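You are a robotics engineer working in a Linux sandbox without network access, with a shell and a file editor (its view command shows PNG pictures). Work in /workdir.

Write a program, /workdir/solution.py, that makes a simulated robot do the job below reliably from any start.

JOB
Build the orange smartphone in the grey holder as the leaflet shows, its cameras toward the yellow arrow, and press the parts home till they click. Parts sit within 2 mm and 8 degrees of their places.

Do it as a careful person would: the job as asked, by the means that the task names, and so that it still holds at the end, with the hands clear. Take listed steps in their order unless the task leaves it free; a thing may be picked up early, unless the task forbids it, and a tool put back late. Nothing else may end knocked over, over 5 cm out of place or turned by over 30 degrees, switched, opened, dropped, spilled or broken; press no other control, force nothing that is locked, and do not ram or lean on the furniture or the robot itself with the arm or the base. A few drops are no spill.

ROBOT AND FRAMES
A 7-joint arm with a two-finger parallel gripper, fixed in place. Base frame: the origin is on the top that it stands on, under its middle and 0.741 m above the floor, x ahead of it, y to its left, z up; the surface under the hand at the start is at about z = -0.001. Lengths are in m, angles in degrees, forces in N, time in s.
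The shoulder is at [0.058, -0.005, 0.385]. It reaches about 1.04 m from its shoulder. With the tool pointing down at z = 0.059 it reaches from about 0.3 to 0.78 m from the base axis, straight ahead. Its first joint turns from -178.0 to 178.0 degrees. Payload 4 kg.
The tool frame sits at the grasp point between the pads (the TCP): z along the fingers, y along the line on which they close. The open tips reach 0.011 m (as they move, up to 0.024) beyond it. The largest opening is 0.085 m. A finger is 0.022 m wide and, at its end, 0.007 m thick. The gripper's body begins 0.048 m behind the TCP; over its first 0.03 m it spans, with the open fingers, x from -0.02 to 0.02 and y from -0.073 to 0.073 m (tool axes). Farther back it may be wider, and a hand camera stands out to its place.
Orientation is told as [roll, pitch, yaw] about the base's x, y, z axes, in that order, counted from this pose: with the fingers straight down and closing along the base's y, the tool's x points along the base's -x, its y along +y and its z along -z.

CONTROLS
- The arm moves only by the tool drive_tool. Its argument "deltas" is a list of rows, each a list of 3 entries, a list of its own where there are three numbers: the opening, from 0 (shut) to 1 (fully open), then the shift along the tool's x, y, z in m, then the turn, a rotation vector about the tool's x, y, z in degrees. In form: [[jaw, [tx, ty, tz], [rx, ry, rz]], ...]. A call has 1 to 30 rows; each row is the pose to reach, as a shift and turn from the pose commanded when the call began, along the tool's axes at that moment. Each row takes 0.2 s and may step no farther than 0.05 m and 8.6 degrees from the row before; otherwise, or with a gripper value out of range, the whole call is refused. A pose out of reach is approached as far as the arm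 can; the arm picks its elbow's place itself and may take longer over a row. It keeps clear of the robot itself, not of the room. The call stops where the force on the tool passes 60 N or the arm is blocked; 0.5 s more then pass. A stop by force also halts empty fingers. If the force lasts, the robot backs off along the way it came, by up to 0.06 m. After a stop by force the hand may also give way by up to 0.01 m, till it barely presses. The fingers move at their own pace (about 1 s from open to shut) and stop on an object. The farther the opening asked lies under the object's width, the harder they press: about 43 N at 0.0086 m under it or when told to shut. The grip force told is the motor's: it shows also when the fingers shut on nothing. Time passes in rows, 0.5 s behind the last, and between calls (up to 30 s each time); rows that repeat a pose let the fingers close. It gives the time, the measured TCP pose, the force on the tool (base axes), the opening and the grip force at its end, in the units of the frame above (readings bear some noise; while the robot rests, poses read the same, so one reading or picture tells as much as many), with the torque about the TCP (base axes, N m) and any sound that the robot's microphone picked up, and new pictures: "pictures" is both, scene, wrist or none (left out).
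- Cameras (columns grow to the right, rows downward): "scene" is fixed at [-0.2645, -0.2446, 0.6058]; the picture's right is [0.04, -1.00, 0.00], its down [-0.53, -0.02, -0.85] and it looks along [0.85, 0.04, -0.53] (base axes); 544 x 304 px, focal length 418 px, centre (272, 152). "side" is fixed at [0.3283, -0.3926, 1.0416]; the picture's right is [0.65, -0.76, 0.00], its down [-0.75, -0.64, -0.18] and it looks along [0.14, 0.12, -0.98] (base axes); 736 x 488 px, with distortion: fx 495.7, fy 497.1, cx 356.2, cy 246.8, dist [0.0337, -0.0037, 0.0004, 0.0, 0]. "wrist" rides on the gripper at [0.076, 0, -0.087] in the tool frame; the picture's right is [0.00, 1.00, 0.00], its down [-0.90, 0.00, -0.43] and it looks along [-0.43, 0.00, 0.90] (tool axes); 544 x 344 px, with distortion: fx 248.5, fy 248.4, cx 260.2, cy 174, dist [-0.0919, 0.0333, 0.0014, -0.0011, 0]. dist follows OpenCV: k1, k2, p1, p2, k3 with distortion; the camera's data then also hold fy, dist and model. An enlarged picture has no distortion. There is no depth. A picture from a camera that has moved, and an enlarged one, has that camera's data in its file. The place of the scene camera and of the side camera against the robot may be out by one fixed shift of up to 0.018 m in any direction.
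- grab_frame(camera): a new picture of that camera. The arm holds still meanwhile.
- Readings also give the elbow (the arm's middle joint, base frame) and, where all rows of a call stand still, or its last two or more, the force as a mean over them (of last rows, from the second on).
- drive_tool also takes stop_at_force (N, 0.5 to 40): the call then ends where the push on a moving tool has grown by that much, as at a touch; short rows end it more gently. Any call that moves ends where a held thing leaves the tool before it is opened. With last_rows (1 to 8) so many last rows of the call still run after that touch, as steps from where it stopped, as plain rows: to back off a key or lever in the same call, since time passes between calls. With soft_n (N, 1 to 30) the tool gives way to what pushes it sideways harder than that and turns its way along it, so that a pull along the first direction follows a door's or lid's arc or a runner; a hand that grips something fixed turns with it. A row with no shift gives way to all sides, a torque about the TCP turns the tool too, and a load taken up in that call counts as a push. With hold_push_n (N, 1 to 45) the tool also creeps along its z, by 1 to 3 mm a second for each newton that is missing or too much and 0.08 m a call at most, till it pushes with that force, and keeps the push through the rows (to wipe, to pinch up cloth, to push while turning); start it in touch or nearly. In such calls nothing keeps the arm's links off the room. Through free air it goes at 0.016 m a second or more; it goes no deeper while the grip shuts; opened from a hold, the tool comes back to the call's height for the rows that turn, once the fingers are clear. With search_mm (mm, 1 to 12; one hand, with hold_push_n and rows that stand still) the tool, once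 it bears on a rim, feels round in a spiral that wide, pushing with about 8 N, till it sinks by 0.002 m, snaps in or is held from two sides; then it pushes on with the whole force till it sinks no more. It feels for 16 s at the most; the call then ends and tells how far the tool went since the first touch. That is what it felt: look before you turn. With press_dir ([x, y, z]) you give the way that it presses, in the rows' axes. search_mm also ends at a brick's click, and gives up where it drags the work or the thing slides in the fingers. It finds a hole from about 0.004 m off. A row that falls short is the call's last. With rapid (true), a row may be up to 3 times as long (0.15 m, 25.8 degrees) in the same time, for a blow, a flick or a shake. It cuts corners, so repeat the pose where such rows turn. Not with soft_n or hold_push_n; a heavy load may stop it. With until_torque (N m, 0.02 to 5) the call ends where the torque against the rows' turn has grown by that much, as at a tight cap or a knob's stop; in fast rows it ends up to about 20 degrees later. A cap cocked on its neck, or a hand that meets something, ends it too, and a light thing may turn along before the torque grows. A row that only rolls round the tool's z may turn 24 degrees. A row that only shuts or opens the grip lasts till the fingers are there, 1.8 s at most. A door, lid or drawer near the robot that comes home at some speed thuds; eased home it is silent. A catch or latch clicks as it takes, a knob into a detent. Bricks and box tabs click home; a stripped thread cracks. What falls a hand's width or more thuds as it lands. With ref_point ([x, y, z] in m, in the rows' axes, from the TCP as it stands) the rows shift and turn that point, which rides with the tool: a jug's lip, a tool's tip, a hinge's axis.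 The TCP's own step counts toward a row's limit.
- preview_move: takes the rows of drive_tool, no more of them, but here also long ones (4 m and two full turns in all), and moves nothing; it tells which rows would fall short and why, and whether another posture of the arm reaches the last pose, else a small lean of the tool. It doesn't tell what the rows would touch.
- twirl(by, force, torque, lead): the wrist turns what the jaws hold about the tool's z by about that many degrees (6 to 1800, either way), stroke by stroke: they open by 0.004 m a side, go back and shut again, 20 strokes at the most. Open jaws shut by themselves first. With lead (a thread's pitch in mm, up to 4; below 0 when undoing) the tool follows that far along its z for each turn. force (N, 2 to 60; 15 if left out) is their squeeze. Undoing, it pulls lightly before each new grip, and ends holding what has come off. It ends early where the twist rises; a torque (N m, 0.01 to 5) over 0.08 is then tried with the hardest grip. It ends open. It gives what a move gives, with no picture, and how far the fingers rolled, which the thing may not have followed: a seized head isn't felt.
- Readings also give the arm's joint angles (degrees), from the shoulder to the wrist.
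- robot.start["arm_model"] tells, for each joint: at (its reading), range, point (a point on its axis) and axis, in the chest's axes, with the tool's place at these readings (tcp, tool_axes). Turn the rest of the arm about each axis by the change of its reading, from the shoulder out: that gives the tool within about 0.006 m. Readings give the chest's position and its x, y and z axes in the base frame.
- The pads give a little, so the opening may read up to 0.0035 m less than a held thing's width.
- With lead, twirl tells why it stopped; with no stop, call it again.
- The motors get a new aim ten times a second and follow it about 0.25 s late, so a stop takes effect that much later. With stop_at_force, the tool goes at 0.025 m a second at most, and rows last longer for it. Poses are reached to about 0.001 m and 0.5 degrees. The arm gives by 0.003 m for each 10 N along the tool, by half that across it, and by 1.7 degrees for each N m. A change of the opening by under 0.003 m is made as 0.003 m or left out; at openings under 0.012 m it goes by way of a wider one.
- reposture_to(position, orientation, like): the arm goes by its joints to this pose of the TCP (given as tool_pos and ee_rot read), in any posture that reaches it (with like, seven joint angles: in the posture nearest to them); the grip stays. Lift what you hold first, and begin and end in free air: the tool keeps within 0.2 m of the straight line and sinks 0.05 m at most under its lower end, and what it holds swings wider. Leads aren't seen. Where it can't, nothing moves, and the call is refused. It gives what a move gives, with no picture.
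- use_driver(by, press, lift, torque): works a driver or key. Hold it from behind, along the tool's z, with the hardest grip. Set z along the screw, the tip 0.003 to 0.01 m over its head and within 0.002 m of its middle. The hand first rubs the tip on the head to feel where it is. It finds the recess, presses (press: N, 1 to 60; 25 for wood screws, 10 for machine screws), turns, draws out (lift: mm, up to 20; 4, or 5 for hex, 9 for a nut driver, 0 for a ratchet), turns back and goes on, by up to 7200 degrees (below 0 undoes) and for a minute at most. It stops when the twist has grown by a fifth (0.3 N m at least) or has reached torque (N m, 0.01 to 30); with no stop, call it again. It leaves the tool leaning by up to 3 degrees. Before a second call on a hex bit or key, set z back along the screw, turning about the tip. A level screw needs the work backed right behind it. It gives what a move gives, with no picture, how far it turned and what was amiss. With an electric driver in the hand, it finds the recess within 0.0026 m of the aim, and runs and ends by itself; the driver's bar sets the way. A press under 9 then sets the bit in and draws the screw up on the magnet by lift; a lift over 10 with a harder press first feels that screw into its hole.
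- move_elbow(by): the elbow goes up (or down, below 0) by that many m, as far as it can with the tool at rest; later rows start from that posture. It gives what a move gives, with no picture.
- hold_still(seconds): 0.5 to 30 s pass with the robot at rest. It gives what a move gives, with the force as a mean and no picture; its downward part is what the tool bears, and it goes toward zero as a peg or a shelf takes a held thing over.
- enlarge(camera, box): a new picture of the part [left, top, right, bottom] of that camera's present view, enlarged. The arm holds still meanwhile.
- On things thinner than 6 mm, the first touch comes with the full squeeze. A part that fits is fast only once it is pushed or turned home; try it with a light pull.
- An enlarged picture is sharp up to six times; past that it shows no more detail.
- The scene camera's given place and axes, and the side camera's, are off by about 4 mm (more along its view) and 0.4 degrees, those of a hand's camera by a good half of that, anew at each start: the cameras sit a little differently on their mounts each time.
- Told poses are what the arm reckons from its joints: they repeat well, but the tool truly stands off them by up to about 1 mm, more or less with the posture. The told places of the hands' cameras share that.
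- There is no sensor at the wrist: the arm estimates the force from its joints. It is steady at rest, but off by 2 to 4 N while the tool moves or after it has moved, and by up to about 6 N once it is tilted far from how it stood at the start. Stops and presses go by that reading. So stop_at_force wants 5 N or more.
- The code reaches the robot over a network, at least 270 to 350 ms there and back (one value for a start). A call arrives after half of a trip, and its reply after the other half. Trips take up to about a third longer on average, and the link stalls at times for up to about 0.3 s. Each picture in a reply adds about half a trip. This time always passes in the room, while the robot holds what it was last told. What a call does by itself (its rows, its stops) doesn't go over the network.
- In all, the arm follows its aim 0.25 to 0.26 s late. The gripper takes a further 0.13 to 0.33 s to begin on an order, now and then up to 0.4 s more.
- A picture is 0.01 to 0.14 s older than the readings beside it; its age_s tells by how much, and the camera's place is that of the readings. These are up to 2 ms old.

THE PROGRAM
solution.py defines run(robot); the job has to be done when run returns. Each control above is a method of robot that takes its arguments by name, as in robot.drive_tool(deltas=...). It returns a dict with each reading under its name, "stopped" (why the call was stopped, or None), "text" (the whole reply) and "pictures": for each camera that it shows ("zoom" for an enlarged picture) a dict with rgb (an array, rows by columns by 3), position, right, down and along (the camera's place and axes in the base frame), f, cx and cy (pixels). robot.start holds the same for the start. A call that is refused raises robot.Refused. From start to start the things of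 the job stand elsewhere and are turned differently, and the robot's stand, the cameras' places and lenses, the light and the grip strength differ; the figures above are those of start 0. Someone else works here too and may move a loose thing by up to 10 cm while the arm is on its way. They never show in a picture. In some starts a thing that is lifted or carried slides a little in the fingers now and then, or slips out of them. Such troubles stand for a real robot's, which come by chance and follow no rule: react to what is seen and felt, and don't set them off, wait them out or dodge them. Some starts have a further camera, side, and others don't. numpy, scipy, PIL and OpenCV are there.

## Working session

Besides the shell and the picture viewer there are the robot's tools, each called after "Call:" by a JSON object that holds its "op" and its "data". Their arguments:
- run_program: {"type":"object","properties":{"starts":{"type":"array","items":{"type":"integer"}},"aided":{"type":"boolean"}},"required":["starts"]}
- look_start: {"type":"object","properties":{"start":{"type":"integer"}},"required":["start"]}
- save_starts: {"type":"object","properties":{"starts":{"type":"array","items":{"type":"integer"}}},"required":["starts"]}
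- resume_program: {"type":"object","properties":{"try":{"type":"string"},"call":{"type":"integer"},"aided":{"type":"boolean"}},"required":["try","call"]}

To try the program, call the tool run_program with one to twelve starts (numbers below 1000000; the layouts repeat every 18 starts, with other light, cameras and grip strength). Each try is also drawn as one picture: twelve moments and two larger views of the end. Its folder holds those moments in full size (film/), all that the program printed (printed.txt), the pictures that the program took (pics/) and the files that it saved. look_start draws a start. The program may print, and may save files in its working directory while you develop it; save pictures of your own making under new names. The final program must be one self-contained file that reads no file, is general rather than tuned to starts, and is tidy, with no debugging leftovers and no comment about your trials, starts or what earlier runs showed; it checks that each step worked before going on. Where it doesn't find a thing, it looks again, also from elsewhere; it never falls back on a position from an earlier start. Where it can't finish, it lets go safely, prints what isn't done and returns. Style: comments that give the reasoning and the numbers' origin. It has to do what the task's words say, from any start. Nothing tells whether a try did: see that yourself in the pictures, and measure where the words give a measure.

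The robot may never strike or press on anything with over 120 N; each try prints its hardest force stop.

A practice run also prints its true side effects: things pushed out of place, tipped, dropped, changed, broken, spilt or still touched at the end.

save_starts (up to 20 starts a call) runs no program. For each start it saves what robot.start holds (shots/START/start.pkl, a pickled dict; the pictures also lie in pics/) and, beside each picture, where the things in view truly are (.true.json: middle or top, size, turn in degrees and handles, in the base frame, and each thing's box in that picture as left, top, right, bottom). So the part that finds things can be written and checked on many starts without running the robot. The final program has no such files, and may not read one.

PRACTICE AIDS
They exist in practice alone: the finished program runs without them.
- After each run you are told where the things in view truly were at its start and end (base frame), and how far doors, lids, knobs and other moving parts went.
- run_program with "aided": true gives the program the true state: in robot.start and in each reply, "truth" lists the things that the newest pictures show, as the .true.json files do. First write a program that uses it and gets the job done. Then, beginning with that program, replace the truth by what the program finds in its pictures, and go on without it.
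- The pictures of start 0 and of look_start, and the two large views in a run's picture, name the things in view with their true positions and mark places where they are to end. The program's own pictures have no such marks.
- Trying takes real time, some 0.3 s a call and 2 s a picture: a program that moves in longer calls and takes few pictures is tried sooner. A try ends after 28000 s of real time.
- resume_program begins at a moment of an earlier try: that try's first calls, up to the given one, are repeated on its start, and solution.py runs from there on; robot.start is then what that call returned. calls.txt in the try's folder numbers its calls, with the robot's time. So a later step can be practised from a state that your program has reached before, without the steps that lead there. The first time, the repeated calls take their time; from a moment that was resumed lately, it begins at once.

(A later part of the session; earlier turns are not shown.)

```bash
cd /workdir && cat src/6_job.py
```

```text
# ------------------------------------------------------------------- the job

PLAY = 2.5  # between a part and each open pad
BITE = 4.2  # with less of a part's side between them, the chamfered tips tend to ride up over it
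SQUEEZE = 9.0  # an opening so far under a part's width gives the full grip
LEANS = sorted([*range(-20, 20, 4), *range(20, 61, 5)], key=abs)  # the camera is on the high side above 0
OVER = (65, -57)  # the utmost leans at which the hand's body, and its camera, still clear the table


class Grip:
    """A way to hold a part.

    The pads close along the y axis of `origin`, a pose in the part's axes. The hand is shifted along
    the pads and leant about that axis. The tips' lowest corner is `foot` above the origin.
    """

    def __init__(self, width, origin, shift, lean, foot, side=BITE):
        self.width, self.origin, self.shift, self.lean, self.side = width, origin, shift, lean, side
        angle, tip = np.radians(abs(lean)) + 1e-9, fingertip(width)
        # Leaning pads meet the part only on either side of their low corner; that stretch is centred.
        ahead, behind = min((side - foot) / np.tan(angle), 2 * PAD * np.cos(angle)), (side - foot) * np.tan(angle)
        middle = np.sign(lean) * (PAD * np.cos(angle) + (behind - ahead) / 2)
        self.T = origin @ pose((shift - middle, 0, foot + PAD * np.sin(angle)), (0, lean, 0)) @ DOWN @ level(z=-tip)
        # The fingers' outline as (distance from the pad, height above the tip), from gripping to open.
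        play, half = PLAY * (width > 0), PAD + 0.8 * (abs(lean) < 15)
        outline = [(0.5, 0.9), (1.4, 0), (2.6, 0), (3.8, 0)] + [
            (u + play, h) for u, h in ((3.8, 0), (5.4, 1.6), (7, 3.2), (10, 10), (17, 25))]
        self.points = carry(self.T, [(x, s * (width / 2 + u), tip - h) for u, h in outline for s in (1, -1)
                                     for x in np.linspace(-half, half, 12)])

    def bite(self, edge):
        """How deep between the pads some 3 mm of an edge lie; its points are 1 mm apart."""
        x, _, z = carry(inv(self.T), edge).T
        inside = (PAD - abs(x)) * (1 if abs(self.lean) > 30 else 9)  # a pad that leans far bites with its side
        return np.sort(np.minimum(fingertip(self.width) - z, inside + 1.4 * (inside > 0)))[-4]


def handles(shape, face, T):
    """The four ways to grip a face of a shape that lies at T, each for a hand that stands as upright as it can.

    Yields the grip's origin, the width, the length, the height, and points along the top edge.
    """
    for yaw in (0, 90, 180, 270):
        length, width = (face.h, face.w) if yaw % 180 else (face.w, face.h)
        middle, top = level(face.x, face.y, 0, yaw), min(face.z + 0.3 + shape.legs * bool(yaw % 180), shape.height)
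        righted = pose(turn=(0, np.degrees(np.arctan2(*(T @ middle)[2, [0, 2]])), 0))
        x, _, z = carry(inv(righted), [(u * length / 2, 0, v) for u in (-1, 1) for v in (0, top)]).T
        straight = max(length / 2 - face.r, 1.5)
        edge = carry(middle, [(u, 0, top) for u in np.linspace(-straight, straight, int(2 * straight) + 1)])
        yield middle @ righted @ pose((x.mean(), 0, z.min())), width, length, np.ptp(z), edge


@dataclass
class Hold:
    """A part in the hand, and what is to become of it."""
    part: Model
    grip: Grip
    release: float  # the hand's lean if the part is laid aside
    direct: bool = False  # whether it can go straight to its seat
    T: np.ndarray = None  # its pose in the tool's axes
    taken: np.ndarray = None  # the same before it was lifted


class Job:
    def __init__(self, robot):
        self.arm = Arm(robot)
        self.bench = Bench(robot, self.arm)
        self.at = self.bench.at
        self.hold = None
        self.built, self.clicked = [], []  # the steps that are done, and those of them that a catch holds
        self.tried = []  # the hand's poses in the latest grips, as long as they fail
        self.tosses = itertools.cycle((-48, -53, -43, -57))  # a small part that is turned over drops and may bounce back

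    def seat(self, step):
        return self.at[step.base] @ step.seat

    def travel(self, goal):
        self.arm.travel(goal, self.bench.table + CARRY)

    def above(self, T):
        return raised(T, max(self.bench.table + CARRY - T[2, 3], 12))

    def reaches(self, T):
        """Whether the arm gets to a pose and above it, short of the wrist's stops at 175 and 117 degrees."""
        arm, above = self.arm, self.above(T)
        return min(arm.leeway(T), arm.leeway(above)) > 4 and abs(arm.twist(T)) < 168 and arm.bend(above) < 105

    def feel(self, T, doubt):
        """Touches down with the shut fingers on a surface within `doubt` of the tips' pose T; returns its height."""
        arm = self.arm
        arm.jaw = 0
        self.travel(raised(T @ DOWN, fingertip(0) + doubt + 2))
        if not arm.touch(2 * doubt + 8):
            raise Trouble("there is nothing under the fingers")
        return arm.T[2, 3] - fingertip(0)

    def prepare(self):
        """Finds the work, the true place of the hand's camera, and the holder's height."""
        arm, bench = self.arm, self.bench
        bench.find_holder()
        bench.survey([FRAME])
        if FRAME not in self.at:
            bench.search(FRAME)
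        # The shut fingers stand out against the frame, and show where the camera sits on the hand.
        self.travel(arm.within_reach(arm.upright(*self.at[FRAME][:2, 3], bench.table + CARRY)))
        sides = np.array([[0, 0, 1, PAD], [1, 0, 0, 0], [0, 1, 0, 3.6], [0, 0, 0, 1.0]])
        view = arm.look(carry(arm.T @ sides, FINGERS.corners(8)))
        view.boxes = []
        sightings = spot(view, FINGERS, arm.T @ sides, 8, 0, (4, 4, 4, 0.01, 0.01, 0.01))
        if not sightings:
            raise Trouble("the camera does not make out the fingers")
        # The seam between the pads narrows with the grip's strength, so colours count for more than edges here.
        fingers = max(sightings, key=lambda s: s.score * likeness(view, FINGERS, s.T) ** 4)
        arm.mount = pose(sides[:3, 3] - (inv(arm.T) @ fingers.T)[:3, 3]) @ arm.mount
        # The fingers are too small to tell the camera's distance well. The frame tells it, once it is touched.
        bench.examine(FRAME)
        height = self.feel(level(*carry(self.at[FRAME], (0, 0, FLOOR)), yaw_of(arm.T)), 4) - FLOOR
        arm.rise(12)
        bench.examine(FRAME)
        ray = sides[:3, 3] - arm.mount[:3, 3]
        arm.mount = pose(ray / ray[2] * (self.at[FRAME][2, 3] - height)) @ arm.mount
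        bench.table = self.feel(arm.upright(*carry(self.at[HOLDER], (0, 0, BED))) @ DOWN, 12) - BED
        self.at[HOLDER][2, 3] = bench.table
        arm.move(arm.within_reach(raised(arm.T, 110) @ level(-30)))
        sightings = spot(arm.look(), HOLDER, self.at[HOLDER], 20, 10, FLAT)
        if not sightings or sightings[0].score < 0.4:
            raise Trouble("the holder is not where it seemed")
        self.at[HOLDER] = flattened(sightings[0].T)
        bench.survey([step.part for step in STEPS[1:]])

    def grips(self, part, leans):
        """The ways to take a part as it lies, each with the first of `leans` that works, and their costs."""
        arm, bench, T, shape = self.arm, self.bench, self.at[part], self.bench.shape(part)
        ground = carry(T, shape.corners())[:, 2].min()
        on_stand = ground > bench.table + MAT + 2.5 and bench.vacant(T[:3, 3], 0, *(set(self.at) - {HOLDER}))
        # Off its stand the port board is too thin for the tips, and is taken by the sides of its socket.
        face = shape.faces[1 if shape is PORT_BOARD and not on_stand and tilt_of(T) < 8 else 0]
        for origin, width, length, side, edge in handles(shape, face, T):
            if tilt_of(T @ origin) > 40 or face is PORT_BOARD.faces[1] and width != face.w:
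                continue
            within = max(length / 2 - face.r - PAD, PAD - length / 2, 5.5)
            shifts = {s * shift for shift in (0, within / 2, within, length / 2 - face.r + PAD - 4.5) for s in (1, -1)}
            for shift, foot in itertools.product(shifts, {np.clip(side - BITE, -1.7, limit) for limit in (0.3, side)}):
                for lean in leans if width < OPEN - 10 else ():
                    grip = Grip(width, origin, shift, lean, foot, side)
                    hand, points = T @ grip.T, carry(T, grip.points)
                    if lean and foot > 0.3 or not self.reaches(hand):
                        continue
                    lift = max(bench.overlap(points, part), ground - STAND * on_stand - points[:, 2].min(),
                               (shape.height_at(grip.points) - grip.points[:, 2]).max(), 0)
                    bite, doubts = grip.bite(edge - lift * T[2, :3]), bench.doubts(hand)
                    if bite > 1.6 and doubts < 7 and bench.overlap(carry(hand, HULL), part) - lift < -2:
                        failed = sum(apart(hand, P) < 15 and abs(wrap(yaw_of(inv(hand) @ P), 180)) < 20 for P in self.tried)
                        flimsy = (part.legs or part is PORT_BOARD) and width < length  # by the long edges of a thin plate
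                        yield grip, (0.3 * abs(shift) / within + 2 * (abs(shift) > within) + abs(shift) / 40
                                     + abs(lean - leans[0]) / 8 + tilt_of(T @ origin) / 6 + 0.3 * (foot > 0.3)
                                     + 3 * max(BITE - bite, 0) + lift / 10 + 0.4 * doubts + 2 * failed + 2 * flimsy
                                     + min(abs(arm.twist(hand) - arm.twist(arm.T)), 90) / 200)
                        break

    def plan(self, step):
        """The best way to take a part, or None if it is out of reach as it lies."""
        arm, bench, part, options = self.arm, self.bench, step.part, []
        T, shape = self.at[part], bench.shape(part)
        there = raised(self.seat(step), max(step.release - 0.15, 1.8))
        for grip, cost in self.grips(part, LEANS):
            flat = np.degrees(np.arctan2(grip.T[2, 0], -grip.T[2, 2]))
            if tilt_of(T) > 50:  # it is tipped far enough to topple, from the pads' lower corner
                options.append((cost + np.sign(flat) * (grip.shift / 5 - 1), Hold(part, grip, np.clip(flat, -52, 55))))
            options.append((cost + 14, Hold(part, grip, np.clip(flat, -25, max(grip.lean, 25)))))
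            if shape is part and tilt_of(T) < 0.5 and abs(grip.lean) <= 12 and self.reaches(there @ grip.T):
                drop = max(bench.overlap(carry(there, grip.points), part), 0)
                swing = abs(arm.twist(there @ grip.T) - arm.twist(T @ grip.T))
                hidden = inv(grip.T)[0, 3] < 1 - PAD  # from the camera, behind the fingers
                options.append((cost + 1.5 * drop + 0.4 * bench.doubts(there @ grip.T) + swing / 600 + 3 * hidden,
                                Hold(part, grip, grip.lean, direct=True)))
        # A part on its face is taken by a hand that leans one way, and let go leaning the other way.
        # That brings it only a little past the vertical, so it is turned end over end, and topples best if slender.
        for grip, cost in self.grips(part, OVER[:1]) if shape is part.overturned[0] else ():
            if bench.roomy(T @ grip.T, part):
                stout = part.height / part.size.prod() * grip.width
                options.append((cost - grip.shift / 5 + 15 * stout - 6 + abs(arm.twist(T @ grip.T)) / 60,
                                Hold(part, grip, OVER[1])))
        return min(options, key=lambda option: option[0])[1] if options else None

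    def swing(self, part):
        """Draws the near end of a far part round, so that a leaning hand can take it by its sides."""
        arm, T = self.arm, flattened(self.at[part])
        if part.size[0] > part.size[1]:
            T = T @ level(yaw=90)
        width, length = sorted(part.size)
        across, along, _ = np.sign(carry(inv(T), arm.shoulder))
        start = level(*carry(T, (-across * (width / 2 + 18), along * 0.38 * length, 0)))
        poses = (start @ Grip(0, level(yaw=arm.heading(start @ DOWN)), 0, lean, 16, 16).T for lean in LEANS)
        goal = next((P for P in poses if self.reaches(raised(P, -16))), None)
        if goal is None:
            self.bench.mirages.append((part, T))
        else:
            arm.jaw = 0
            self.travel(goal)
            arm.touch(26)
            arm.rise(4.5)  # the first 2.5 mm only unload the joints
            arm.drive(line(arm.T, pose(T[:3, 0] * across * (16 + 0.3 * length)) @ arm.T, 4), stop_at_force=12)
            arm.move(self.above(arm.T))
        self.bench.lose(part, T)

    def drag_out(self, part):
        """Drags a part that the fingers cannot get round to the most open ground near it."""
        arm, bench, T, shape = self.arm, self.bench, self.at[part], self.bench.shape(part)
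        corners = carry(T, shape.corners(-2))
        foot = level(*corners.mean(0)[:2], corners[:, 2].min() + 1.2)
        corners[:, 2] = foot[2, 3]
        around = lattice(foot, 6, (part.size.max() / 2 + 12) / 6).reshape(-1, 3)
        self.tried, ways = [], []
        bench.mirages.append((part, T))
        self.put_finger_on(part, raised(foot, np.ptp(carry(T, shape.corners())[:, 2]) - 1.2 - part.height), 15)
        for yaw in range(0, 360, 15):
            for shift in carry(level(yaw=yaw), [(far, 0, 0) for far in range(10, 121, 5)]):
                crowding = (bench.depths(around + shift, part) > 0).mean()
                blocked = (bench.depths(corners + shift, part) > 0).mean()
                ways.append((crowding + blocked + norm(shift) / 500 + (arm.leeway(pose(shift) @ arm.T) < 10), *shift))
                if blocked > 0.3:
                    break
        shift, start = pose(min(ways)[1:]), raised(arm.T, -1.5)
        bench.lose(part, shift @ T)
        arm.drive([start, start] + line(start, shift @ start, 5), rest=1, stop_at_force=12)
        arm.rise(20)

    def approach(self, step):
        """Goes above a part until a look from there confirms the way to take it; returns that way and the view."""
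        arm, bench, part, view = self.arm, self.bench, step.part, None
        for k in range(10):
            if part not in self.at:
                bench.search(part)
            hold = self.plan(step)
            if hold is None and norm(arm.wrist(arm.upright(*self.at[part][:3, 3]))) > arm.spans[1] - 30:
                self.swing(part)
                continue
            if view and (hold is None or len(self.tried) > 2):
                self.drag_out(part)
                view = None
                continue
            goal = self.above(self.at[part] @ hold.grip.T if hold else arm.upright(*self.at[part][:3, 3]))
            if hold and view and arm.is_at(goal, 16):
                return hold, view
            arm.jaw = min(hold.grip.width + 30, OPEN) if hold else OPEN  # out of the camera's way
            self.travel(goal)
            T, shape = self.at[part], bench.shape(part)
            view = bench.examine(part)
< truncated lines 250-322 >
...hold = arm.T @ hold.T, None
        arm.grip(hold.grip.width + 2 * PLAY - 1)
        # A part that is tipped topples toward the hand, which therefore backs off along the fingers.
        back = hold.grip.side + 9 + hold.part.size.max() / 2 * (tilt_of(arm.T) > 45)
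        arm.drive(line(arm.T, arm.T @ level(z=-back) if tilt_of(arm.T) > 45 else raised(arm.T, back), 10))

    def can_turn_over(self, T):
        """Whether a hand that leans all the way could take something from about T."""
        hands = (T @ Grip(0, np.eye(4), shift, OVER[0], 0).T for shift in (-10, 10))
        return all(self.reaches(hand) and self.bench.roomy(hand, None) for hand in hands)

    def lay_aside(self):
        """Lays the held part on bare table, where the hand can take it again as it likes."""
        arm, bench, hold, part = self.arm, self.bench, self.hold, self.hold.part
        turning = hold.release == OVER[1]
        hand = pose(turn=(0, next(self.tosses) if turning and part.size.max() < 30 else hold.release, 0)) @ DOWN
        corners = carry(hand @ hold.T, bench.shape(part).corners())
        body = np.vstack([carry(inv(hold.grip.T), hold.grip.points), HULL + (0, 0, 3)])
        extent = np.ptp(corners, axis=0)
        # It topples from its lowest edge, and then takes up more room on that side.
        fall = np.hypot(extent[0], extent[2]) - extent[0]
        way = np.sign(corners[:, 0].mean() - corners[corners[:, 2].argmin(), 0])
        hand = level(*-corners.mean(0)[:2] - (way * fall / 2, 0), -min(*corners[:, 2], *carry(hand, body)[:, 2])) @ hand
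        half = (extent + (fall, 0, 0)) / 2 + (12 if part.size.max() > 80 else 22)
        footprint = lattice(np.eye(4), 7, 1 / 7).reshape(-1, 3) * half
        still_overturned = bench.shape(part) is part.overturned[0] and not turning

        def fits(place):
            return (self.reaches(place @ hand) and bench.bare(carry(place, footprint)).all()
                    and (-26 < hold.release < 46 or bench.roomy(place @ hand, None))
                    and (not still_overturned or self.can_turn_over(place)))

        points = carry(self.at[HOLDER], [(x, y, 0) for x in range(-300, 401, 15) for y in range(-300, 141, 15)])
        places = [arm.upright(*point, twist) @ DOWN for point in points[bench.bare(points)]
                  if arm.leeway(raised(arm.upright(*point), 25)) > 25 for twist in range(-125, 126, 25)]
        places.sort(key=lambda place: apart(place, arm.T) + 2 * abs(arm.twist(place @ DOWN) - arm.twist(arm.T)))
        places = list(itertools.islice(filter(fits, places), 40))
        if not places:
            raise Trouble(f"there is no room to lay the {part.name} down")
        place = min(places, key=lambda place: bench.doubts(place @ hand))
        arm.travel(raised(place @ hand, 14), bench.table + CARRY + fall)
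        arm.touch(14 if turning else 24)  # the camera is not to touch
        self.let_go()
        if abs(hold.release - hold.grip.lean) > 40 or tilt_of(self.at[part]) > 5:
            bench.note(part, part, place)  # it has toppled, and how is left to the next look
            bench.fallen.add(part)

    def locate(self, base, view):
        """Measures the thing that a part goes onto. What is built on it helps, though each part may sit a little off."""
        if base is HOLDER:  # which is screwed down
            return
        base = FRAME if base is MAIN_BOARD else base  # too little of the board shows beside a shield
        on_it = [step for step in STEPS if step.part in self.at and step.base in (base, MAIN_BOARD) and step.part is not base]
        things = [base] + [step.part for step in on_it if step in self.built and base is FRAME]
        views = [view.behind([step.part.box(self.at[step.part], 0.6) for step in on_it if step.part is not thing])
                 for thing in things]
        seats = [inv(self.at[base]) @ self.at[thing] for thing in things]

        def measure(guess):
            def sights(x):
                moves = [level(dx, dy, 0, yaw) for dx, dy, yaw in x.reshape(-1, 3)]
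                return [(view, thing, guess @ moves[0] @ seat @ move)
                        for view, thing, seat, move in zip(views, things, seats, [np.eye(4)] + moves[1:])]

            x, shares = adjust(sights, [1, 1, 1] + [0.12, 0.12, 0.6] * (len(things) - 1), reaches([view], guess, 1.2))
            return sum(np.square(shares)), sights(x)[0][2]

        # The frame has 1.5 mm of play in the holder, and a fit may stick on the wrong one of two near edges.
        score, T = max((measure(self.at[base] @ level(*shift)) for shift in ((0, 0), (1, 1), (1, -1), (-1, 1), (-1, -1))),
                       key=lambda result: result[0] * 0.8 ** apart(result[1], self.at[base]))
        if score < 0.1:
            raise Trouble(f"the {base.name} is not where it was")
        self.at[base] = T
        for step in self.built:
            if step.part not in (base, FRAME):
                self.at[step.part] = self.seat(step)

    def place(self, step):
        arm, hold, part = self.arm, self.hold, step.part

        def aim():
            there = raised(self.seat(step), step.hover)
            fingers = carry(there @ inv(hold.T) @ inv(hold.grip.T), hold.grip.points)
            return raised(there, max(self.bench.overlap(fingers, part) + 0.35, 0))

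        hidden = part is COVER  # it hides the frame, which is therefore measured from beside it
        self.travel(arm.within_reach(raised(aim(), 7) @ inv(hold.T) @ level(0, 75 * hidden, -20 * hidden)))
        if hidden:
            view = arm.look(carry(self.at[step.base], step.base.corners(3)))
            self.locate(step.base, view.behind([part.box(arm.T @ hold.T, 1)]))
            arm.move(raised(aim(), 7) @ inv(hold.T))
        for k in range(10):
            view = arm.look(carry(aim(), part.corners(24)))
            self.check_hold(view)
            if not hidden:
                self.locate(step.base, view.behind([part.box(arm.T @ hold.T, 1)]))
            # The seats leave 0.3 mm all round, and the bevels a little more.
            miss = abs(carry(inv(aim()) @ arm.T @ hold.T, part.corners()) - part.corners()).max(0)
            if k and miss[:2].max() < 0.22 + 0.02 * k and miss[2] < 0.6 + 0.1 * k:
                break
            goal, corners = aim() @ inv(hold.T), carry(hold.T, part.corners())
            arm.jog(goal, corners, (0.13, 0.13, 0.35), lift=4.5)
            arm.settle(goal, corners, (0.3, 0.3, 0.35), lift=4.5)
        if step.hover > step.release + 2:
            arm.touch(step.hover - step.release)
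        self.let_go()

    def look_down_on(self, thing, T):
        """A picture from almost straight above; the larger the thing, the farther up and aside the fingers go."""
        arm, size = self.arm, thing.size.max()
        arm.jaw = 0
        over = level(*T[:2, 3], self.bench.table + CARRY + 0.55 * max(size - 25, 0), yaw_of(arm.T)) @ DOWN
        if tilt_of(arm.T) > 15 or abs(arm.twist(over)) > 165 or apart(arm.T, over) > 150:
            over = arm.upright(*over[:3, 3], np.clip(arm.twist(arm.T), -120, 120))
        self.travel(arm.within_reach(over @ level(-45)))
        return arm.look(carry(T, thing.corners(max(20 - size / 8, 5))))

    def inspect(self, step):
        """Measures a part near its seat; returns how far its middle, and its worst corner, are from their places."""
        part, seat = step.part, self.seat(step)
        view = self.look_down_on(part, seat)
        sightings = spot(view, part, raised(seat, max(step.proud, 0.5)), 10, 25, FLAT)
        if not sightings or sightings[0].score < LIKELY:
            self.at[part] = seat
            self.bench.examine(part)
            raise Trouble(f"the {part.name} does not lie flat at its seat")
        self.bench.note(part, part, flattened(sightings[0].T))
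        if part is not COVER:
            self.locate(step.base, view)
        miss = inv(self.seat(step)) @ self.at[part]
        return norm(miss[:2, 3]), abs(carry(miss, part.corners()) - part.corners())[:, :2].max()

    def put_finger_on(self, part, T, turns=90):
        """Touches the middle of a part that lies at about T; returns how much higher it truly lies."""
        arm, top = self.arm, FLOOR if part is FRAME else part.height
        grips = [Grip(0, level(yaw=yaw), shift, 0, top) for yaw in range(0, 360, turns) for shift in (0, -3.5, 3.5, -7, 7)]
        grip = min(grips, key=lambda g: (
            100 * (not self.reaches(T @ g.T)) + 5 * max(self.bench.overlap(carry(T, g.points), part) + 1.9, 0)
            + abs(g.shift) / 20 + abs(arm.twist(T @ g.T) - arm.twist(arm.T)) / 200))
        return self.feel(raised(T @ grip.T @ DOWN, -fingertip(0)), 3) - T[2, 3] - top

    def nudge(self, step, wiggle):
        """Drags a part to its seat under a fingertip, which bears on it with about 4 N more than a touch."""
        arm, T = self.arm, self.at[step.part]
        self.put_finger_on(step.part, T)
        seat, start = self.seat(step), raised(arm.T, -1.5)
        end = raised(seat, T[2, 3] - seat[2, 3]) @ inv(T) @ start
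        circle = [level(0.9 * np.cos(t), 0.9 * np.sin(t)) @ end for t in np.repeat(np.linspace(0, 2 * np.pi, 7), 2)]
        arm.drive([start, start] + line(start, end, 0.7, 2)[:22] + [end], rest=1)
        if wiggle:
            arm.drive(circle + [end])
        arm.rise(12)

    def press(self, step, clicks):
        """Presses a part with the shut fingers; returns whether it is home. `clicks` were heard before its own."""
        arm, part, seat = self.arm, step.part, self.seat(step)
        proud = self.put_finger_on(part, raised(seat, 1.4)) + 1.4
        start, sent, clicked = arm.T, np.zeros(3), False
        if part is FRAME and abs(proud) < 1:
            self.at[FRAME][2, 3] = seat[2, 3] + proud
        # A catch needs up to 45 N, and clicks half way in, so one more step follows. A loose part is only made sure of.
        while not clicked and arm.force[2] < (52 if step.proud else 12) and sent[2] > -38:
            clicked = arm.clicks > clicks
            # The joints give so that the tips drift sideways as they press; each step takes that back.
            move = np.append(start[:2, 3] - arm.T[:2, 3] + arm.force[:2] / 8, -3 if arm.force[2] < 40 else -2)
            arm.drive([pose(move) @ arm.T], rest=1)
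            sent += move
        relieved = pose(-sent) @ arm.T
        arm.drive(line(arm.T, relieved, 8) + [raised(relieved, 8)])
        return arm.clicks > clicks or proud < 0.6

    def seat_part(self, step):
        """Gets a part that lies at its seat home."""
        arm, clicks, play, misses = self.arm, self.arm.clicks, 1.0 * (step.part is FRAME), []
        while True:
            middle, corner = self.inspect(step)
            if (arm.clicks > clicks or middle < 0.8 + play and corner < 1.0 + play) and self.press(step, clicks):
                break
            if len(misses) > 3 or len(misses) > 1 and middle > max(1.5, 0.8 * misses[-2]):
                raise Trouble(f"the {step.part.name} does not go home as it lies")
            self.nudge(step, wiggle=bool(misses) or middle < 0.8)
            misses.append(middle)
        self.built.append(step)
        if arm.clicks > clicks:
            self.clicked.append(step)
            self.at[step.part] = self.seat(step)

    def audit(self):
        """Parts without a catch may have been knocked out of their pockets; those no longer count as built."""
        def score(step, view):
            seat = self.seat(step)
            return max([s.score for s in spot(view, step.part, seat, 3, 6, FLAT) if apart(s.T, seat) < 1.2], default=0)

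        view = self.look_down_on(FRAME, self.at[FRAME])
        self.locate(FRAME, view)
        for step in self.built[1:]:
            # In the wide picture an empty pocket may pass for a steel part.
            if not (step in self.clicked or self.bench.covered(step.part) or score(step, view) > 0.85
                    or score(step, self.arm.look(carry(self.seat(step), step.part.corners(16)))) > LIKELY):
                print(f"the {step.part.name} has left its seat")
                self.built.remove(step)
                self.bench.lose(step.part, self.seat(step))

    def lies_at_seat(self, step):
        miss = inv(self.seat(step)) @ self.at[step.part]
        return norm(miss[:2, 3]) < 9 and abs(yaw_of(miss)) < 25 and step.part not in self.bench.fallen

    def fit_part(self, step):
        lost = step.part not in self.at
        if lost:
            self.bench.search(step.part)
        if not (lost and self.lies_at_seat(step)):
            self.pick(step)
            if not self.hold.direct:
                self.lay_aside()
                return
            self.place(step)
        self.seat_part(step)
        if step.base in (FRAME, MAIN_BOARD) and step.part is not COVER:
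            self.audit()

    def recover(self):
        """Gets the hand empty and clear after a step that went wrong."""
        arm, hold = self.arm, self.hold
        if hold and hold.part in self.at:
            self.hold = None
            arm.grip(hold.grip.width + 2 * PLAY)
        elif hold and (arm.opening < hold.grip.width - 3 or "left the tool" in str(arm.stopped)):
            self.hold = None
            self.bench.lose(hold.part, arm.T @ hold.T)
        arm.move(arm.within_reach(self.above(arm.T)))
        if self.hold:
            self.lay_aside()

    def attempt(self, action, *arguments):
        """Returns whether an action went through; if not, the hand is left clear for the next one."""
        try:
            if self.hold:
                self.recover()
            action(*arguments)
            return True
        except Trouble as trouble:
            print(trouble)
        with contextlib.suppress(Trouble):
            self.recover()
        return False

    def build(self):
        if not any(self.attempt(self.prepare) for _ in range(3)):
            raise Trouble("the work could not be made out")
        tries = dict.fromkeys(STEPS, 0)
        while len(self.built) < len(STEPS):
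            step = next(step for step in STEPS if step not in self.built)
            tries[step] += 1
            if tries[step] > 30:  # each go at turning a part over may take three
                raise Trouble(f"the {step.part.name} does not go in")
            self.attempt(self.fit_part, step)

    def withdraw(self):
        """Sets down whatever is still in the hand, and takes the hand away."""
        arm = self.arm
        if self.hold:
            arm.touch(arm.T[2, 3] - self.bench.table)
            self.let_go()
        arm.move(arm.within_reach(raised(arm.T, max(200 - arm.T[2, 3], 0))))


def run(robot):
    job = Job(robot)
    for stage in (job.build, job.withdraw):
        try:
            stage()
        except Trouble as trouble:
            print(f"Stopping: {trouble}.")
    missing = [step.part.name for step in STEPS if step not in job.built]
    print(f"Not fitted: {', '.join(missing)}." if missing else "The phone is built.")
```

```bash
cd /workdir && sed -n 246,325p src/6_job.py
```

```text
            arm.jaw = min(hold.grip.width + 30, OPEN) if hold else OPEN  # out of the camera's way
            self.travel(goal)
            T, shape = self.at[part], bench.shape(part)
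            view = bench.examine(part)
            if tilt_of(T) < 1 < tilt_of(self.at[part]):  # what it leans on may be a mat that has shifted
                bench.oversee(T[:3, 3])
                continue
            moved = abs(carry(inv(T) @ self.at[part], shape.corners()) - shape.corners()).max()
            if hold and k > 1 and bench.shape(part) is shape and moved < k + 1:  # two ways may be equally good
                return hold, view
        raise Trouble(f"there is no way to take the {part.name}")

    def pick(self, step):
        arm, bench, part = self.arm, self.bench, step.part
        hold, view = self.approach(step)
        T, shape, grip = self.at[part], bench.shape(part), hold.grip
        points = carry(T, grip.points)
        ground = points[:, 2].min() + bench.overlap(points, part)
        start = raised(T @ grip.T, max(ground - points[:, 2].min(), 0) + 4)
        arm.jaw = grip.width + 2 * PLAY
        arm.follow(line(arm.T, raised(start, grip.side + 4)) + [raised(start, grip.side + 2), raised(start, grip.side - 1), start])
        # The camera is vague about heights, so the open fingers feel for the ground, unless another part is there.
        if bench.vacant(points, 0, part, HOLDER).all() and arm.touch(STAND + 14):
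            tips = carry(arm.T, [(x, y * (arm.opening / 2 + 2.6), fingertip(arm.opening))
                                 for x in (-PAD, PAD) for y in (-1, 1)])[:, 2]
            ground = min(tips.mean(), tips.min() + 0.2)
        stand = ground + STAND - part.legs * (shape is part)  # legs hang over a stand
        under_tips = max(shape.height_at(grip.points).max(), 0)
        small, sink = part.size.max() < 30, 0
        # The heights that it may lie at, each with a bias: a small part that has never been moved is on its stand.
        heights = [(ground - under_tips, 0), (stand, -4 * (small and part not in bench.stands)),
                   (T[2, 3] + bench.overlap(carry(T, shape.corners(-1)[::2]), part), 2)]
        height, _ = min(heights, key=lambda h: abs(h[0] - T[2, 3]) + h[1])
        if tilt_of(T) < 0.5 and abs(height - T[2, 3]) < (2.5 if shape is part and not small else 6):
            T = self.at[part] = flattened(fit(shape, [view], view.slide(T, height), FLAT)[0])
            if height == stand:
                half = np.append(part.size * (0.3, 0.4) + 0.4, 0)  # a stand is 0.6 by 0.8 of its part
                bench.stands.setdefault(part, (raised(T, ground + STAND - height), -half, half))
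        else:  # its pose is too uncertain: it is laid flat first; a small part is also taken as low down as may be
            hold.direct, sink = False, 8 if small else 0.8
        lift = ground - carry(T, grip.points)[:, 2].min() + 0.1
        arm.settle(raised(T @ grip.T, max(lift, -sink)), carry(inv(grip.T), shape.corners()), (0.45, 0.45, 0.25))
        hold.T = hold.taken = inv(arm.T) @ T
        self.hold = hold
        self.tried.append(arm.T)
        arm.grip(grip.width + 1.5)
        if under_tips:  # tips that bear down ride up less readily over the rounded socket
            arm.rise(-4)
        arm.grip(grip.width - SQUEEZE)
        if abs(arm.opening - grip.width + 0.3) > 1.4:
            raise Trouble(f"the fingers missed the {part.name}")
        if hold.direct:
            self.check_hold(arm.look(carry(T, part.corners(24))), lifted=False)
            hold.taken = hold.T
        arm.drive([raised(arm.T, 2), raised(arm.T, 5)] + line(raised(arm.T, 5), self.above(arm.T), 10))
        del self.at[part], self.tried[:]

    def check_hold(self, view, lifted=True):
        """Measures how the part sits in the hand. The pads centre it, but not along their width."""
        arm, hold = self.arm, self.hold
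        planned = inv(hold.grip.T)
        guess = arm.T @ planned @ flattened(hold.grip.T @ hold.taken)
        for sighting in spot(view, hold.part, guess, 5, 3, HELD):
            T = sighting.T
            # In one picture a slide down the pads looks like a shift along them, but a carried part slides down.
            if lifted and apart(T, guess) > 0.4:
                lower = (fit(hold.part, [view], view.slide(T, T[2, 3] - by), HELD)[0] for by in np.arange(0, 3.5, 0.2))
                T = min(lower, key=lambda P: apart(P, guess))
            T = inv(arm.T) @ T
            if sighting.score > 0.3 and abs(T[1, 3] - planned[1, 3]) < 1 and arm.opening > hold.grip.width - 2:
                hold.T = T
                return
        raise Trouble(f"the {hold.part.name} does not sit in the fingers")

    def let_go(self):
        arm, hold = self.arm, self.hold
        self.at[hold.part], self.hold = arm.T @ hold.T, None
        arm.grip(hold.grip.width + 2 * PLAY - 1)
        # A part that is tipped topples toward the hand, which therefore backs off along the fingers.
        back = hold.grip.side + 9 + hold.part.size.max() / 2 * (tilt_of(arm.T) > 45)
```

```bash
cd /workdir && cat src/5_bench.py
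```

```text
# ----------------------------------------------------------------- the bench

MAT, STAND = 3.8, 7.0  # a mat's thickness, and the height of the stands that carry the parts on it
SURVEY = 310.0  # the TCP's height for looking round, above the leaflets
CARRY = 72.0  # the TCP's height above the table on the way, clear of the finished phone
LIKELY, SURE = 0.45, 0.7  # the least score of a thing that is partly hidden, and the most that another thing gets
TILE = 130.0  # so much of the table shows the smallest part well enough in one picture
CELL, REACH = 1.5, 800  # the size of a cell in the map of the table, and how many there are to each side
FLAT = (2, 2, 0.01, 0.1, 0.1, 5)  # how far off the pose of a level thing at a known height may be
HELD = (2, 2, 0.01, 0.5, 0.5, 2)  # the same for a part between the pads
AFAR = (4, 4, 1.5, 0.1, 0.1, 5)  # the same for a level thing seen from high up, whose size tells little of its height
LEVEL = (4, 4, 4, 0.1, 0.1, 5)  # the same for a level thing seen from close by
FREE = (6, 6, 6, 8, 8, 5)  # the same for a thing that lies anyhow
# Points on the outside of the hand and its camera, and of the wrist behind them, in the tool's axes.
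HULL = np.array([(93, 0, -93), (80, 25, -85), (80, -25, -85), (-51, 0, -78), (45, 0, -150), (-45, 0, -150)]
                + [(0, side * y, z) for side in (1, -1) for y, z in ((45, -20), (70, -55), (45, -150))])
WRIST = np.array([(0, y, z) for y in (-55, 55) for z in (-230, -310, -390)])
# What a wide view shows at a pixel: bare table; that or the kit's mats; that or anything that they surround.
BARE, FLOORING, LOW = range(3)


def floor_masks(view):
    """The table is the commonest colour with little red in it; the mats have still less."""
    tint = hue(cv2.blur(view.rgb, (3, 3)))[0]
    cool = tint[(tint[..., 0] < -0.1) & (tint[..., 1] > tint[..., 2] + 0.08)]
    table = np.median(cool, axis=0) if len(cool) else np.array([-0.3, 0.2, 0.1])
    bare = (norm(tint - table, axis=2) < 0.11).astype(np.uint8)
    plain = cv2.morphologyEx(bare | (tint[..., 0] < table[0]), cv2.MORPH_OPEN, np.ones((5, 5)))
    return cv2.medianBlur(bare, 3), cv2.morphologyEx(plain, cv2.MORPH_CLOSE, np.ones((19, 19))), binary_fill_holes(plain)


class Bench:
    """Finds things, and keeps track of where they are and where there is room."""

    def __init__(self, robot, arm):
        self.robot, self.arm = robot, arm
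        self.at = {}  # the latest pose of each thing whose place is known
        self.last = {}  # where each lost part was last
        self.fallen = set()  # the parts that may not be face up
        self.shapes = {}  # the shape that each part shows
        self.stands = {}  # boxes round the stands that parts were taken from
        self.mirages = []  # (part, pose) where a closer look did not find it
        self.overviews = []  # (wide view, its three masks)
        self.table = 0.0
        self.mats = np.zeros((2 * REACH + 1,) * 2)  # a map of the table; positive where the latest views show a mat

    def shape(self, part):
        return self.shapes.get(part, part)

    def note(self, part, shape, T):
        """The kit is laid out the way round that it goes in, so of like turns the one nearest to the holder's is taken."""
        if shape.folds:
            askew = yaw_of(T) - yaw_of(self.at[HOLDER])
            turn = wrap(askew, 360 / shape.folds) - askew
        elif tilt_of(T) > 10:  # a round part that leans is to be taken across its level diameter
            turn = np.degrees(np.arctan2(T[2, 1], T[2, 0]))
        else:  # and a level one square to the stands near it, or the fingers might take its own stand along
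            nearest = min((box[0] for box in self.fixtures()), key=lambda P: apart(P, T))
            turn = (yaw_of(nearest) - yaw_of(T)) * (shape is part)
        self.at[part], self.shapes[part] = T @ level(yaw=turn), shape

    def lose(self, part, T):
        self.at.pop(part, None)
        self.last[part] = T

    def find_holder(self):
        """The fixed cameras suggest where the holder is and the hand's camera confirms it."""
        def suggestions():
            for camera in sorted(set(self.robot.start["pictures"]) - {"wrist"}):
                view = View(self.robot.grab_frame(camera=camera)["pictures"][camera])
                yield from (s.T for s in spot(view, HOLDER, level(450, 0, self.table), 850)[:2] if s.score > 0.3)
            for bearing, distance in itertools.product((0, -40, 40, -80, 80), (400, 650)):
                yield level(yaw=bearing) @ level(distance, 0, self.table)

        for guess in suggestions():
            view = self.oversee(guess[:3, 3])
            for sighting in spot(view, HOLDER, guess, 250, spread=(5, 5, 10, 0.1, 0.1, 5)):
                # Nothing but the arrow tells its two ends apart.
                ways = [flattened(sighting.T) @ level(yaw=yaw) for yaw in (0, 180)]
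                arrows = [likeness(view, ARROW, T @ level(y=HOLDER.faces[-1].y)) for T in ways]
                if sighting.score > 0.5 and max(arrows) > min(arrows) + 0.15:
                    self.at[HOLDER], self.table = ways[np.argmax(arrows)], sighting.T[2, 3]
                    return
        raise Trouble("the holder is not in sight")

    def oversee(self, point):
        """Takes a wide view from high above a point, or from as near to that as the arm gets."""
        arm = self.arm
        out = point[:2] - arm.shoulder[:2]
        place = arm.shoulder[:2] + out * np.clip(norm(out), 300, 670) / norm(out)
        arm.jaw = 0
        arm.travel(arm.upright(*place, SURVEY, np.copysign(90, arm.joints[6])), SURVEY)
        view = arm.look()
        self.chart(view)
        return view

    def chart(self, view):
        masks = floor_masks(view)
        self.overviews.append((view, masks))
        mats = cv2.morphologyEx((masks[FLOORING] > masks[BARE]).astype(np.uint8), cv2.MORPH_OPEN,
                                cv2.getStructuringElement(cv2.MORPH_ELLIPSE, (13, 13)))
        (column, row), n = (view.T[:2, 3] / CELL).astype(int), 220
        points = lattice(level(column * CELL, row * CELL), n, CELL, self.table + MAT / 2)
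        votes = cv2.remap(2.0 * mats - 1, view.pixels(points).astype(np.float32), None, cv2.INTER_LINEAR)
        window = self.mats[REACH + row - n:REACH + row + n + 1, REACH + column - n:REACH + column + n + 1]
        window += 0.6 * view.shows(points) * (votes - window)

    def tiles(self, near, half):
        """Enlarged pictures of the table round the holder, outward from `near`, each with the pose of its middle."""
        tiles = carry(self.at[HOLDER], [(x * TILE, y * TILE, 0) for x in range(-3, 4) for y in (-2, -1, 0, 1)])
        tiles = [near] + [t for t in tiles if norm(t[:2] - near[:2]) > 30]
        while tiles:
            # The hand stays where it is for as long as that gives a good view of some tile.
            offsets = abs(carry(inv(self.arm.T), tiles))
            handy = (offsets[:, 0] < 55) & (offsets[:, 1] < 210) & (self.arm.T[2, 3] > SURVEY - 10)
            k = np.argmin(norm(tiles - near, axis=1) - 1000 * handy)
            tile = tiles.pop(k)
            if not handy[k]:
                try:
                    self.oversee(tile)
                except Trouble as trouble:
                    print(f"{trouble}; looking elsewhere")
                    continue
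            middle = level(*tile[:2], self.table + 6, yaw_of(self.arm.T))
            yield self.arm.look(carry(middle, [(x, y, 0) for x in (-half, half) for y in (-half, half)])), middle

    def survey(self, parts):
        """Looks over the table until each of the parts has been seen clearly."""
        best = dict.fromkeys(sorted(parts, key=lambda part: -part.size.prod()), LIKELY)
        half = TILE / 2 + 20 + 0.7 * min(part.size.max() for part in parts)
        for view, middle in self.tiles(self.at[HOLDER][:3, 3], half):
            for sighting in (s for part in best if best[part] < SURE for s in spot(view, part, middle, half + 15, spread=AFAR)):
                part, z = sighting.shape, np.clip(sighting.T[2, 3], self.table, self.table + MAT + STAND)
                T = view.slide(flattened(sighting.T), z)
                # Screws, pockets and chips look like small parts, and these like each other.
                unsure = [p for p in parts if best[p] < SURE or p.size.max() < 30]
                if not self.may_lie_at(T, LOW) or part.size.max() < 30 and not self.vacant(T[:3, 3], 0, *unsure):
                    continue
                rivals = [p for p in parts if p is part or p in self.at and apart(self.at[p], T) < 6]
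                score, bar = sighting.seen_in(view), max(best[p] for p in rivals)
                if score < max(bar - 0.1, 0.3) or bar > 0.85:
                    continue
                close = self.arm.look(carry(T, part.corners(16)))
                score = max([s.seen_in(close) for s in spot(close, part, T, 5, 8, AFAR)], default=0)
                if score > bar:
                    for rival in rivals:
                        best[rival] = LIKELY
                        self.at.pop(rival, None)
                    best[part] = score
                    self.note(part, part, T)
            if min(best.values()) >= SURE:
                return

    def may_lie_at(self, T, layer):
        """Rules out the pictures on the leaflets, and with FLOORING also other people's things."""
        return self.seen_against(T[None, :3, 3], layer).max() > 0 or apart(T, self.at[HOLDER]) < 100

    def credit(self, part, shape, T):
        """How far a sighting is to be believed, going by where it is."""
        def alike(face):
            return norm(hue(face.colour)[0] - hue(shape.faces[0].colour)[0]) < 0.4

        # The top of another thing may look like the part; any patch of like colour may look like its plain back.
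        patches = [(P @ level(face.x, face.y), face.w * face.h) for thing, P in self.at.items()
                   if thing is not part and apart(T, P) < 100 and (thing in (HOLDER, FRAME) or not self.covered(thing))
                   for face in (thing.faces[:1] if shape is part and thing is not HOLDER else thing.faces) if alike(face)]
        if shape is not part:
            patches += [(P @ level(*np.add(low, high) / 2), np.subtract(high, low)[:2].prod()) for P, low, high in self.fixtures()]
        twin = any(apart(T, P) < 5 and 0.35 < area / shape.size.prod() < 2 for P, area in patches)
        twin |= shape is not part and not self.vacant(T[:3, 3], 0, part, FRAME, *(
            thing for thing in self.at if thing.faces[0].colour != shape.faces[0].colour))
        misled = sum(p is part and apart(T, P) < 5 for p, P in self.mirages)
        return self.may_lie_at(T, LOW if shape is part else FLOORING) * 0.55 ** twin * 0.85 ** misled

    def search(self, part):
        """Finds a lost part, however it lies. What might be it is enlarged and read, outward from where it was."""
        near, half = self.last.get(part, self.at[HOLDER]), TILE / 2 + 12 + 0.7 * part.size.max()
        best, read = Sighting(0.4, None, None), []
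        self.fallen.add(part)
        for k, (view, middle) in enumerate(self.tiles(near[:3, 3], half)):
            on_holder = apart(middle, self.at[HOLDER]) < half + 60
            hints = [s.T for z in (0, BED)[:1 + on_holder] for shape in [part] + part.overturned
                     for s in spot(view, shape, raised(middle, z), half + 15, spread=AFAR)
                     if s.score > (0.25 if shape is part else 0.45) and self.credit(part, shape, self.land(view, s.T)) > 0.6]
            hints += [T for T in blobs(view, part, middle, half) if apart(T, self.at[HOLDER]) > 30
                      and self.credit(part, part.overturned[0], self.land(view, T)) > 0.6 and self.vacant(T[:3, 3], 2, HOLDER)]
            for T in [flattened(near)] * (k == 0) + [self.land(view, T) for T in hints]:
                if best.score < 0.65 and not any(apart(T, P) < 6 for P in read):
                    read.append(T)
                    close = self.arm.look(carry(T, part.corners(16)))
                    for sighting in self.readings(part, close, T, 6 + part.size.max() / 8):
                        P = self.land(close, flattened(sighting.T))
                        score = sighting.score * self.credit(part, sighting.shape, P) * (1 - apart(P, near) / 2000)
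                        if score > best.score:
                            best = Sighting(score, P, sighting.shape)
            if best.score > (0.65 if k < 4 else 0.55):
                break
        if best.T is None:
            raise Trouble(f"the {part.name} is not in sight")
        self.note(part, part, best.T)  # how it lies is left to a closer look
        if best.shape is part and best.score > SURE:
            self.fallen.discard(part)

    def land(self, view, T):
        """Moves a pose along the line of sight onto whatever is known to be there."""
        ray = np.array([view.slide(T, self.table + z) for z in np.arange(36.5, -1, -1)])
        return ray[np.argmax(self.depths(ray[:, :3, 3], None) > 0)]

    def readings(self, part, view, T, radius):
        """How a part may lie within `radius` of T, going by one picture; the likeliest way comes first."""
        low = flattened(self.land(view, T))
        heights = {3 * round(z / 3) for z in (T[2, 3], low[2, 3], self.table + MAT + STAND)}
        flat = [view.slide(flattened(T), z) for z in heights]
        leaning = [raised(low, 4) @ level(yaw=yaw) @ pose(turn=(0, tilt, 0)) for yaw in range(0, 360, 45)
                   for tilt in (20, 40, 58) if np.sin(np.radians(tilt)) * part.size.min() < BED]
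        found = []
        # A plain shape also fits the outline of the part face up, so it has to fit much better.
        ways = [([part], flat + [T] * int(tilt_of(T) > 3), FREE, 1), ([part], leaning, FREE, 0.9),
                (part.overturned[:1], flat, FREE, 0.8), (part.overturned[1:], flat, LEVEL, 0.78)]
        for shapes, guesses, spread, weight in ways if part in self.fallen else ways[:2]:
            if not any(s.score > SURE and s.shape is part for s in found):
                found += [Sighting(s.score * weight, s.T, shape) for shape in shapes for guess in guesses
                          for s in spot(view, shape, guess, radius, spread=spread)[:1]
                          if shape is not part or part not in self.fallen or shows_face(view, part, s.T)]
        return sorted((s for s in found if s.score > LIKELY), key=lambda s: -s.score)

    def examine(self, part):
        """Measures a loose part from close by, however it lies and whatever it lies on; returns the view."""
        arm, T = self.arm, self.at[part]
        self.lose(part, T)
        view = arm.look(carry(T, part.corners(16)))
        found = self.readings(part, view, T, 16)
        if not found:
            self.mirages.append((part, T))
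            raise Trouble(f"the {part.name} is not where it was")
        T, shape = found[0].T, found[0].shape
        if shape is part and tilt_of(T) > 10 and part.size.max() < 30:
            # In one picture a small thing's tilt looks like its mirror image; a second picture tells them apart.
            here = arm.T
            arm.move(arm.within_reach(pose(45 * flattened(here)[:3, 0]) @ here))
            views = [view, arm.look(carry(T, part.corners(16)))]
            arm.move(here)
            T = max((fit(part, views, s.T, FREE, 2) for s in found[:8] if s.shape is part), key=lambda f: f[1])[0]
        if shape is not part:  # a bare outline tells little of the distance
            T = flattened(fit(shape, [view], self.land(view, flattened(T)), FLAT, 2)[0])
        # The tilt of a small thing is uncertain: it counts only if it lifts a corner noticeably.
        elif np.ptp(carry(T, shape.corners())[::2, 2]) < 1.5 or tilt_of(T) < 1.5:
            T = flattened(fit(shape, [view], flattened(T), LEVEL)[0])
            T = view.slide(T, max(T[2, 3], self.table))
            self.fallen.discard(part)
        if shape in part.overturned[1:]:
            T, shape = on_side(view, part, shape, T), part
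        self.note(part, shape, T)
        return view

    def fixtures(self):
        return [(self.at[HOLDER], low, high) for low, high in HOLDER_BOXES] + list(self.stands.values())

    def covered(self, part):
        return self.overlap(carry(self.at[part], [(0, 0, part.height)]), part) > 0

    def on_mat(self, points):
        column, row = np.clip(points[:, :2] / CELL + REACH + 0.5, 0, 2 * REACH).astype(int).T
        return self.mats[row, column] > 0

    def depths(self, points, but):
        """How far each point would have to rise to be clear of the table, the mats and all things but one."""
        depths = self.table + MAT * self.on_mat(points) - points[:, 2]
        boxes = self.fixtures() + [self.shape(thing).box(T, 0.3) for thing, T in self.at.items() if thing not in (HOLDER, but)]
        span = norm(np.ptp(points, axis=0)) + 110
        for T, low, high in boxes:
            if norm(T[:2, 3] - points[0, :2]) < span:
                q = carry(inv(T), points)
                over = ((q[:, :2] > low[:2]) & (q[:, :2] < high[:2])).all(1) & (tilt_of(T) < 50 or q[:, 2] > low[2])
                sunk = T is self.at.get(FRAME) and np.max([face.depth(q[over]) for face in FRAME.faces[2:]], 0) > 1
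                depths[over] = np.maximum(depths[over], high[2] - (RIM - FLOOR) * sunk - q[over, 2])
        return depths

    def overlap(self, points, but):
        return self.depths(points, but).max()

    def vacant(self, points, margin, *but):
        """Whether points, seen from above, are `margin` clear of all known things but some."""
        return np.all([(abs(carry(inv(flattened(T)), points)[..., :2]) > self.shape(thing).size / 2 + margin).any(-1)
                       for thing, T in self.at.items() if thing not in but], 0)

    def seen_against(self, points, layer):
        """For each wide view, 1 where it shows a point against that layer, -1 against anything else, 0 if not at all."""
        votes = []
        for view, masks in self.overviews:
            column, row = np.moveaxis(np.clip(view.pixels(points), 0, view.shape - 1).round().astype(int), -1, 0)
            votes.append(view.shows(points) * (2 * masks[layer][row, column].astype(int) - 1))
        return np.array(votes)

    def bare(self, points, but=None):
        return (self.seen_against(points, BARE).sum(0) > 0) & ~self.on_mat(points) & self.vacant(points, 3, but)

    def doubts(self, T):
        """How many points of the hand would be where the camera has not seen through to the table."""
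        return (self.seen_against(carry(T, HULL), LOW).max(0) < 1).sum()

    def roomy(self, T, but):
        """Whether a hand that leans far has only low things under it, and only flooring where it comes close."""
        points = carry(T, np.vstack([HULL, WRIST]))
        below, heights = points * (1, 1, 0) + (0, 0, self.table), points[:, 2] - self.table
        return (((self.seen_against(below, LOW).max(0) > 0) | (heights > 280))
                & ((self.seen_against(below, FLOORING).max(0) > 0) | (heights > 50))
                & (self.bare(below, but) | (heights > MAT + STAND + 10))).all()
```

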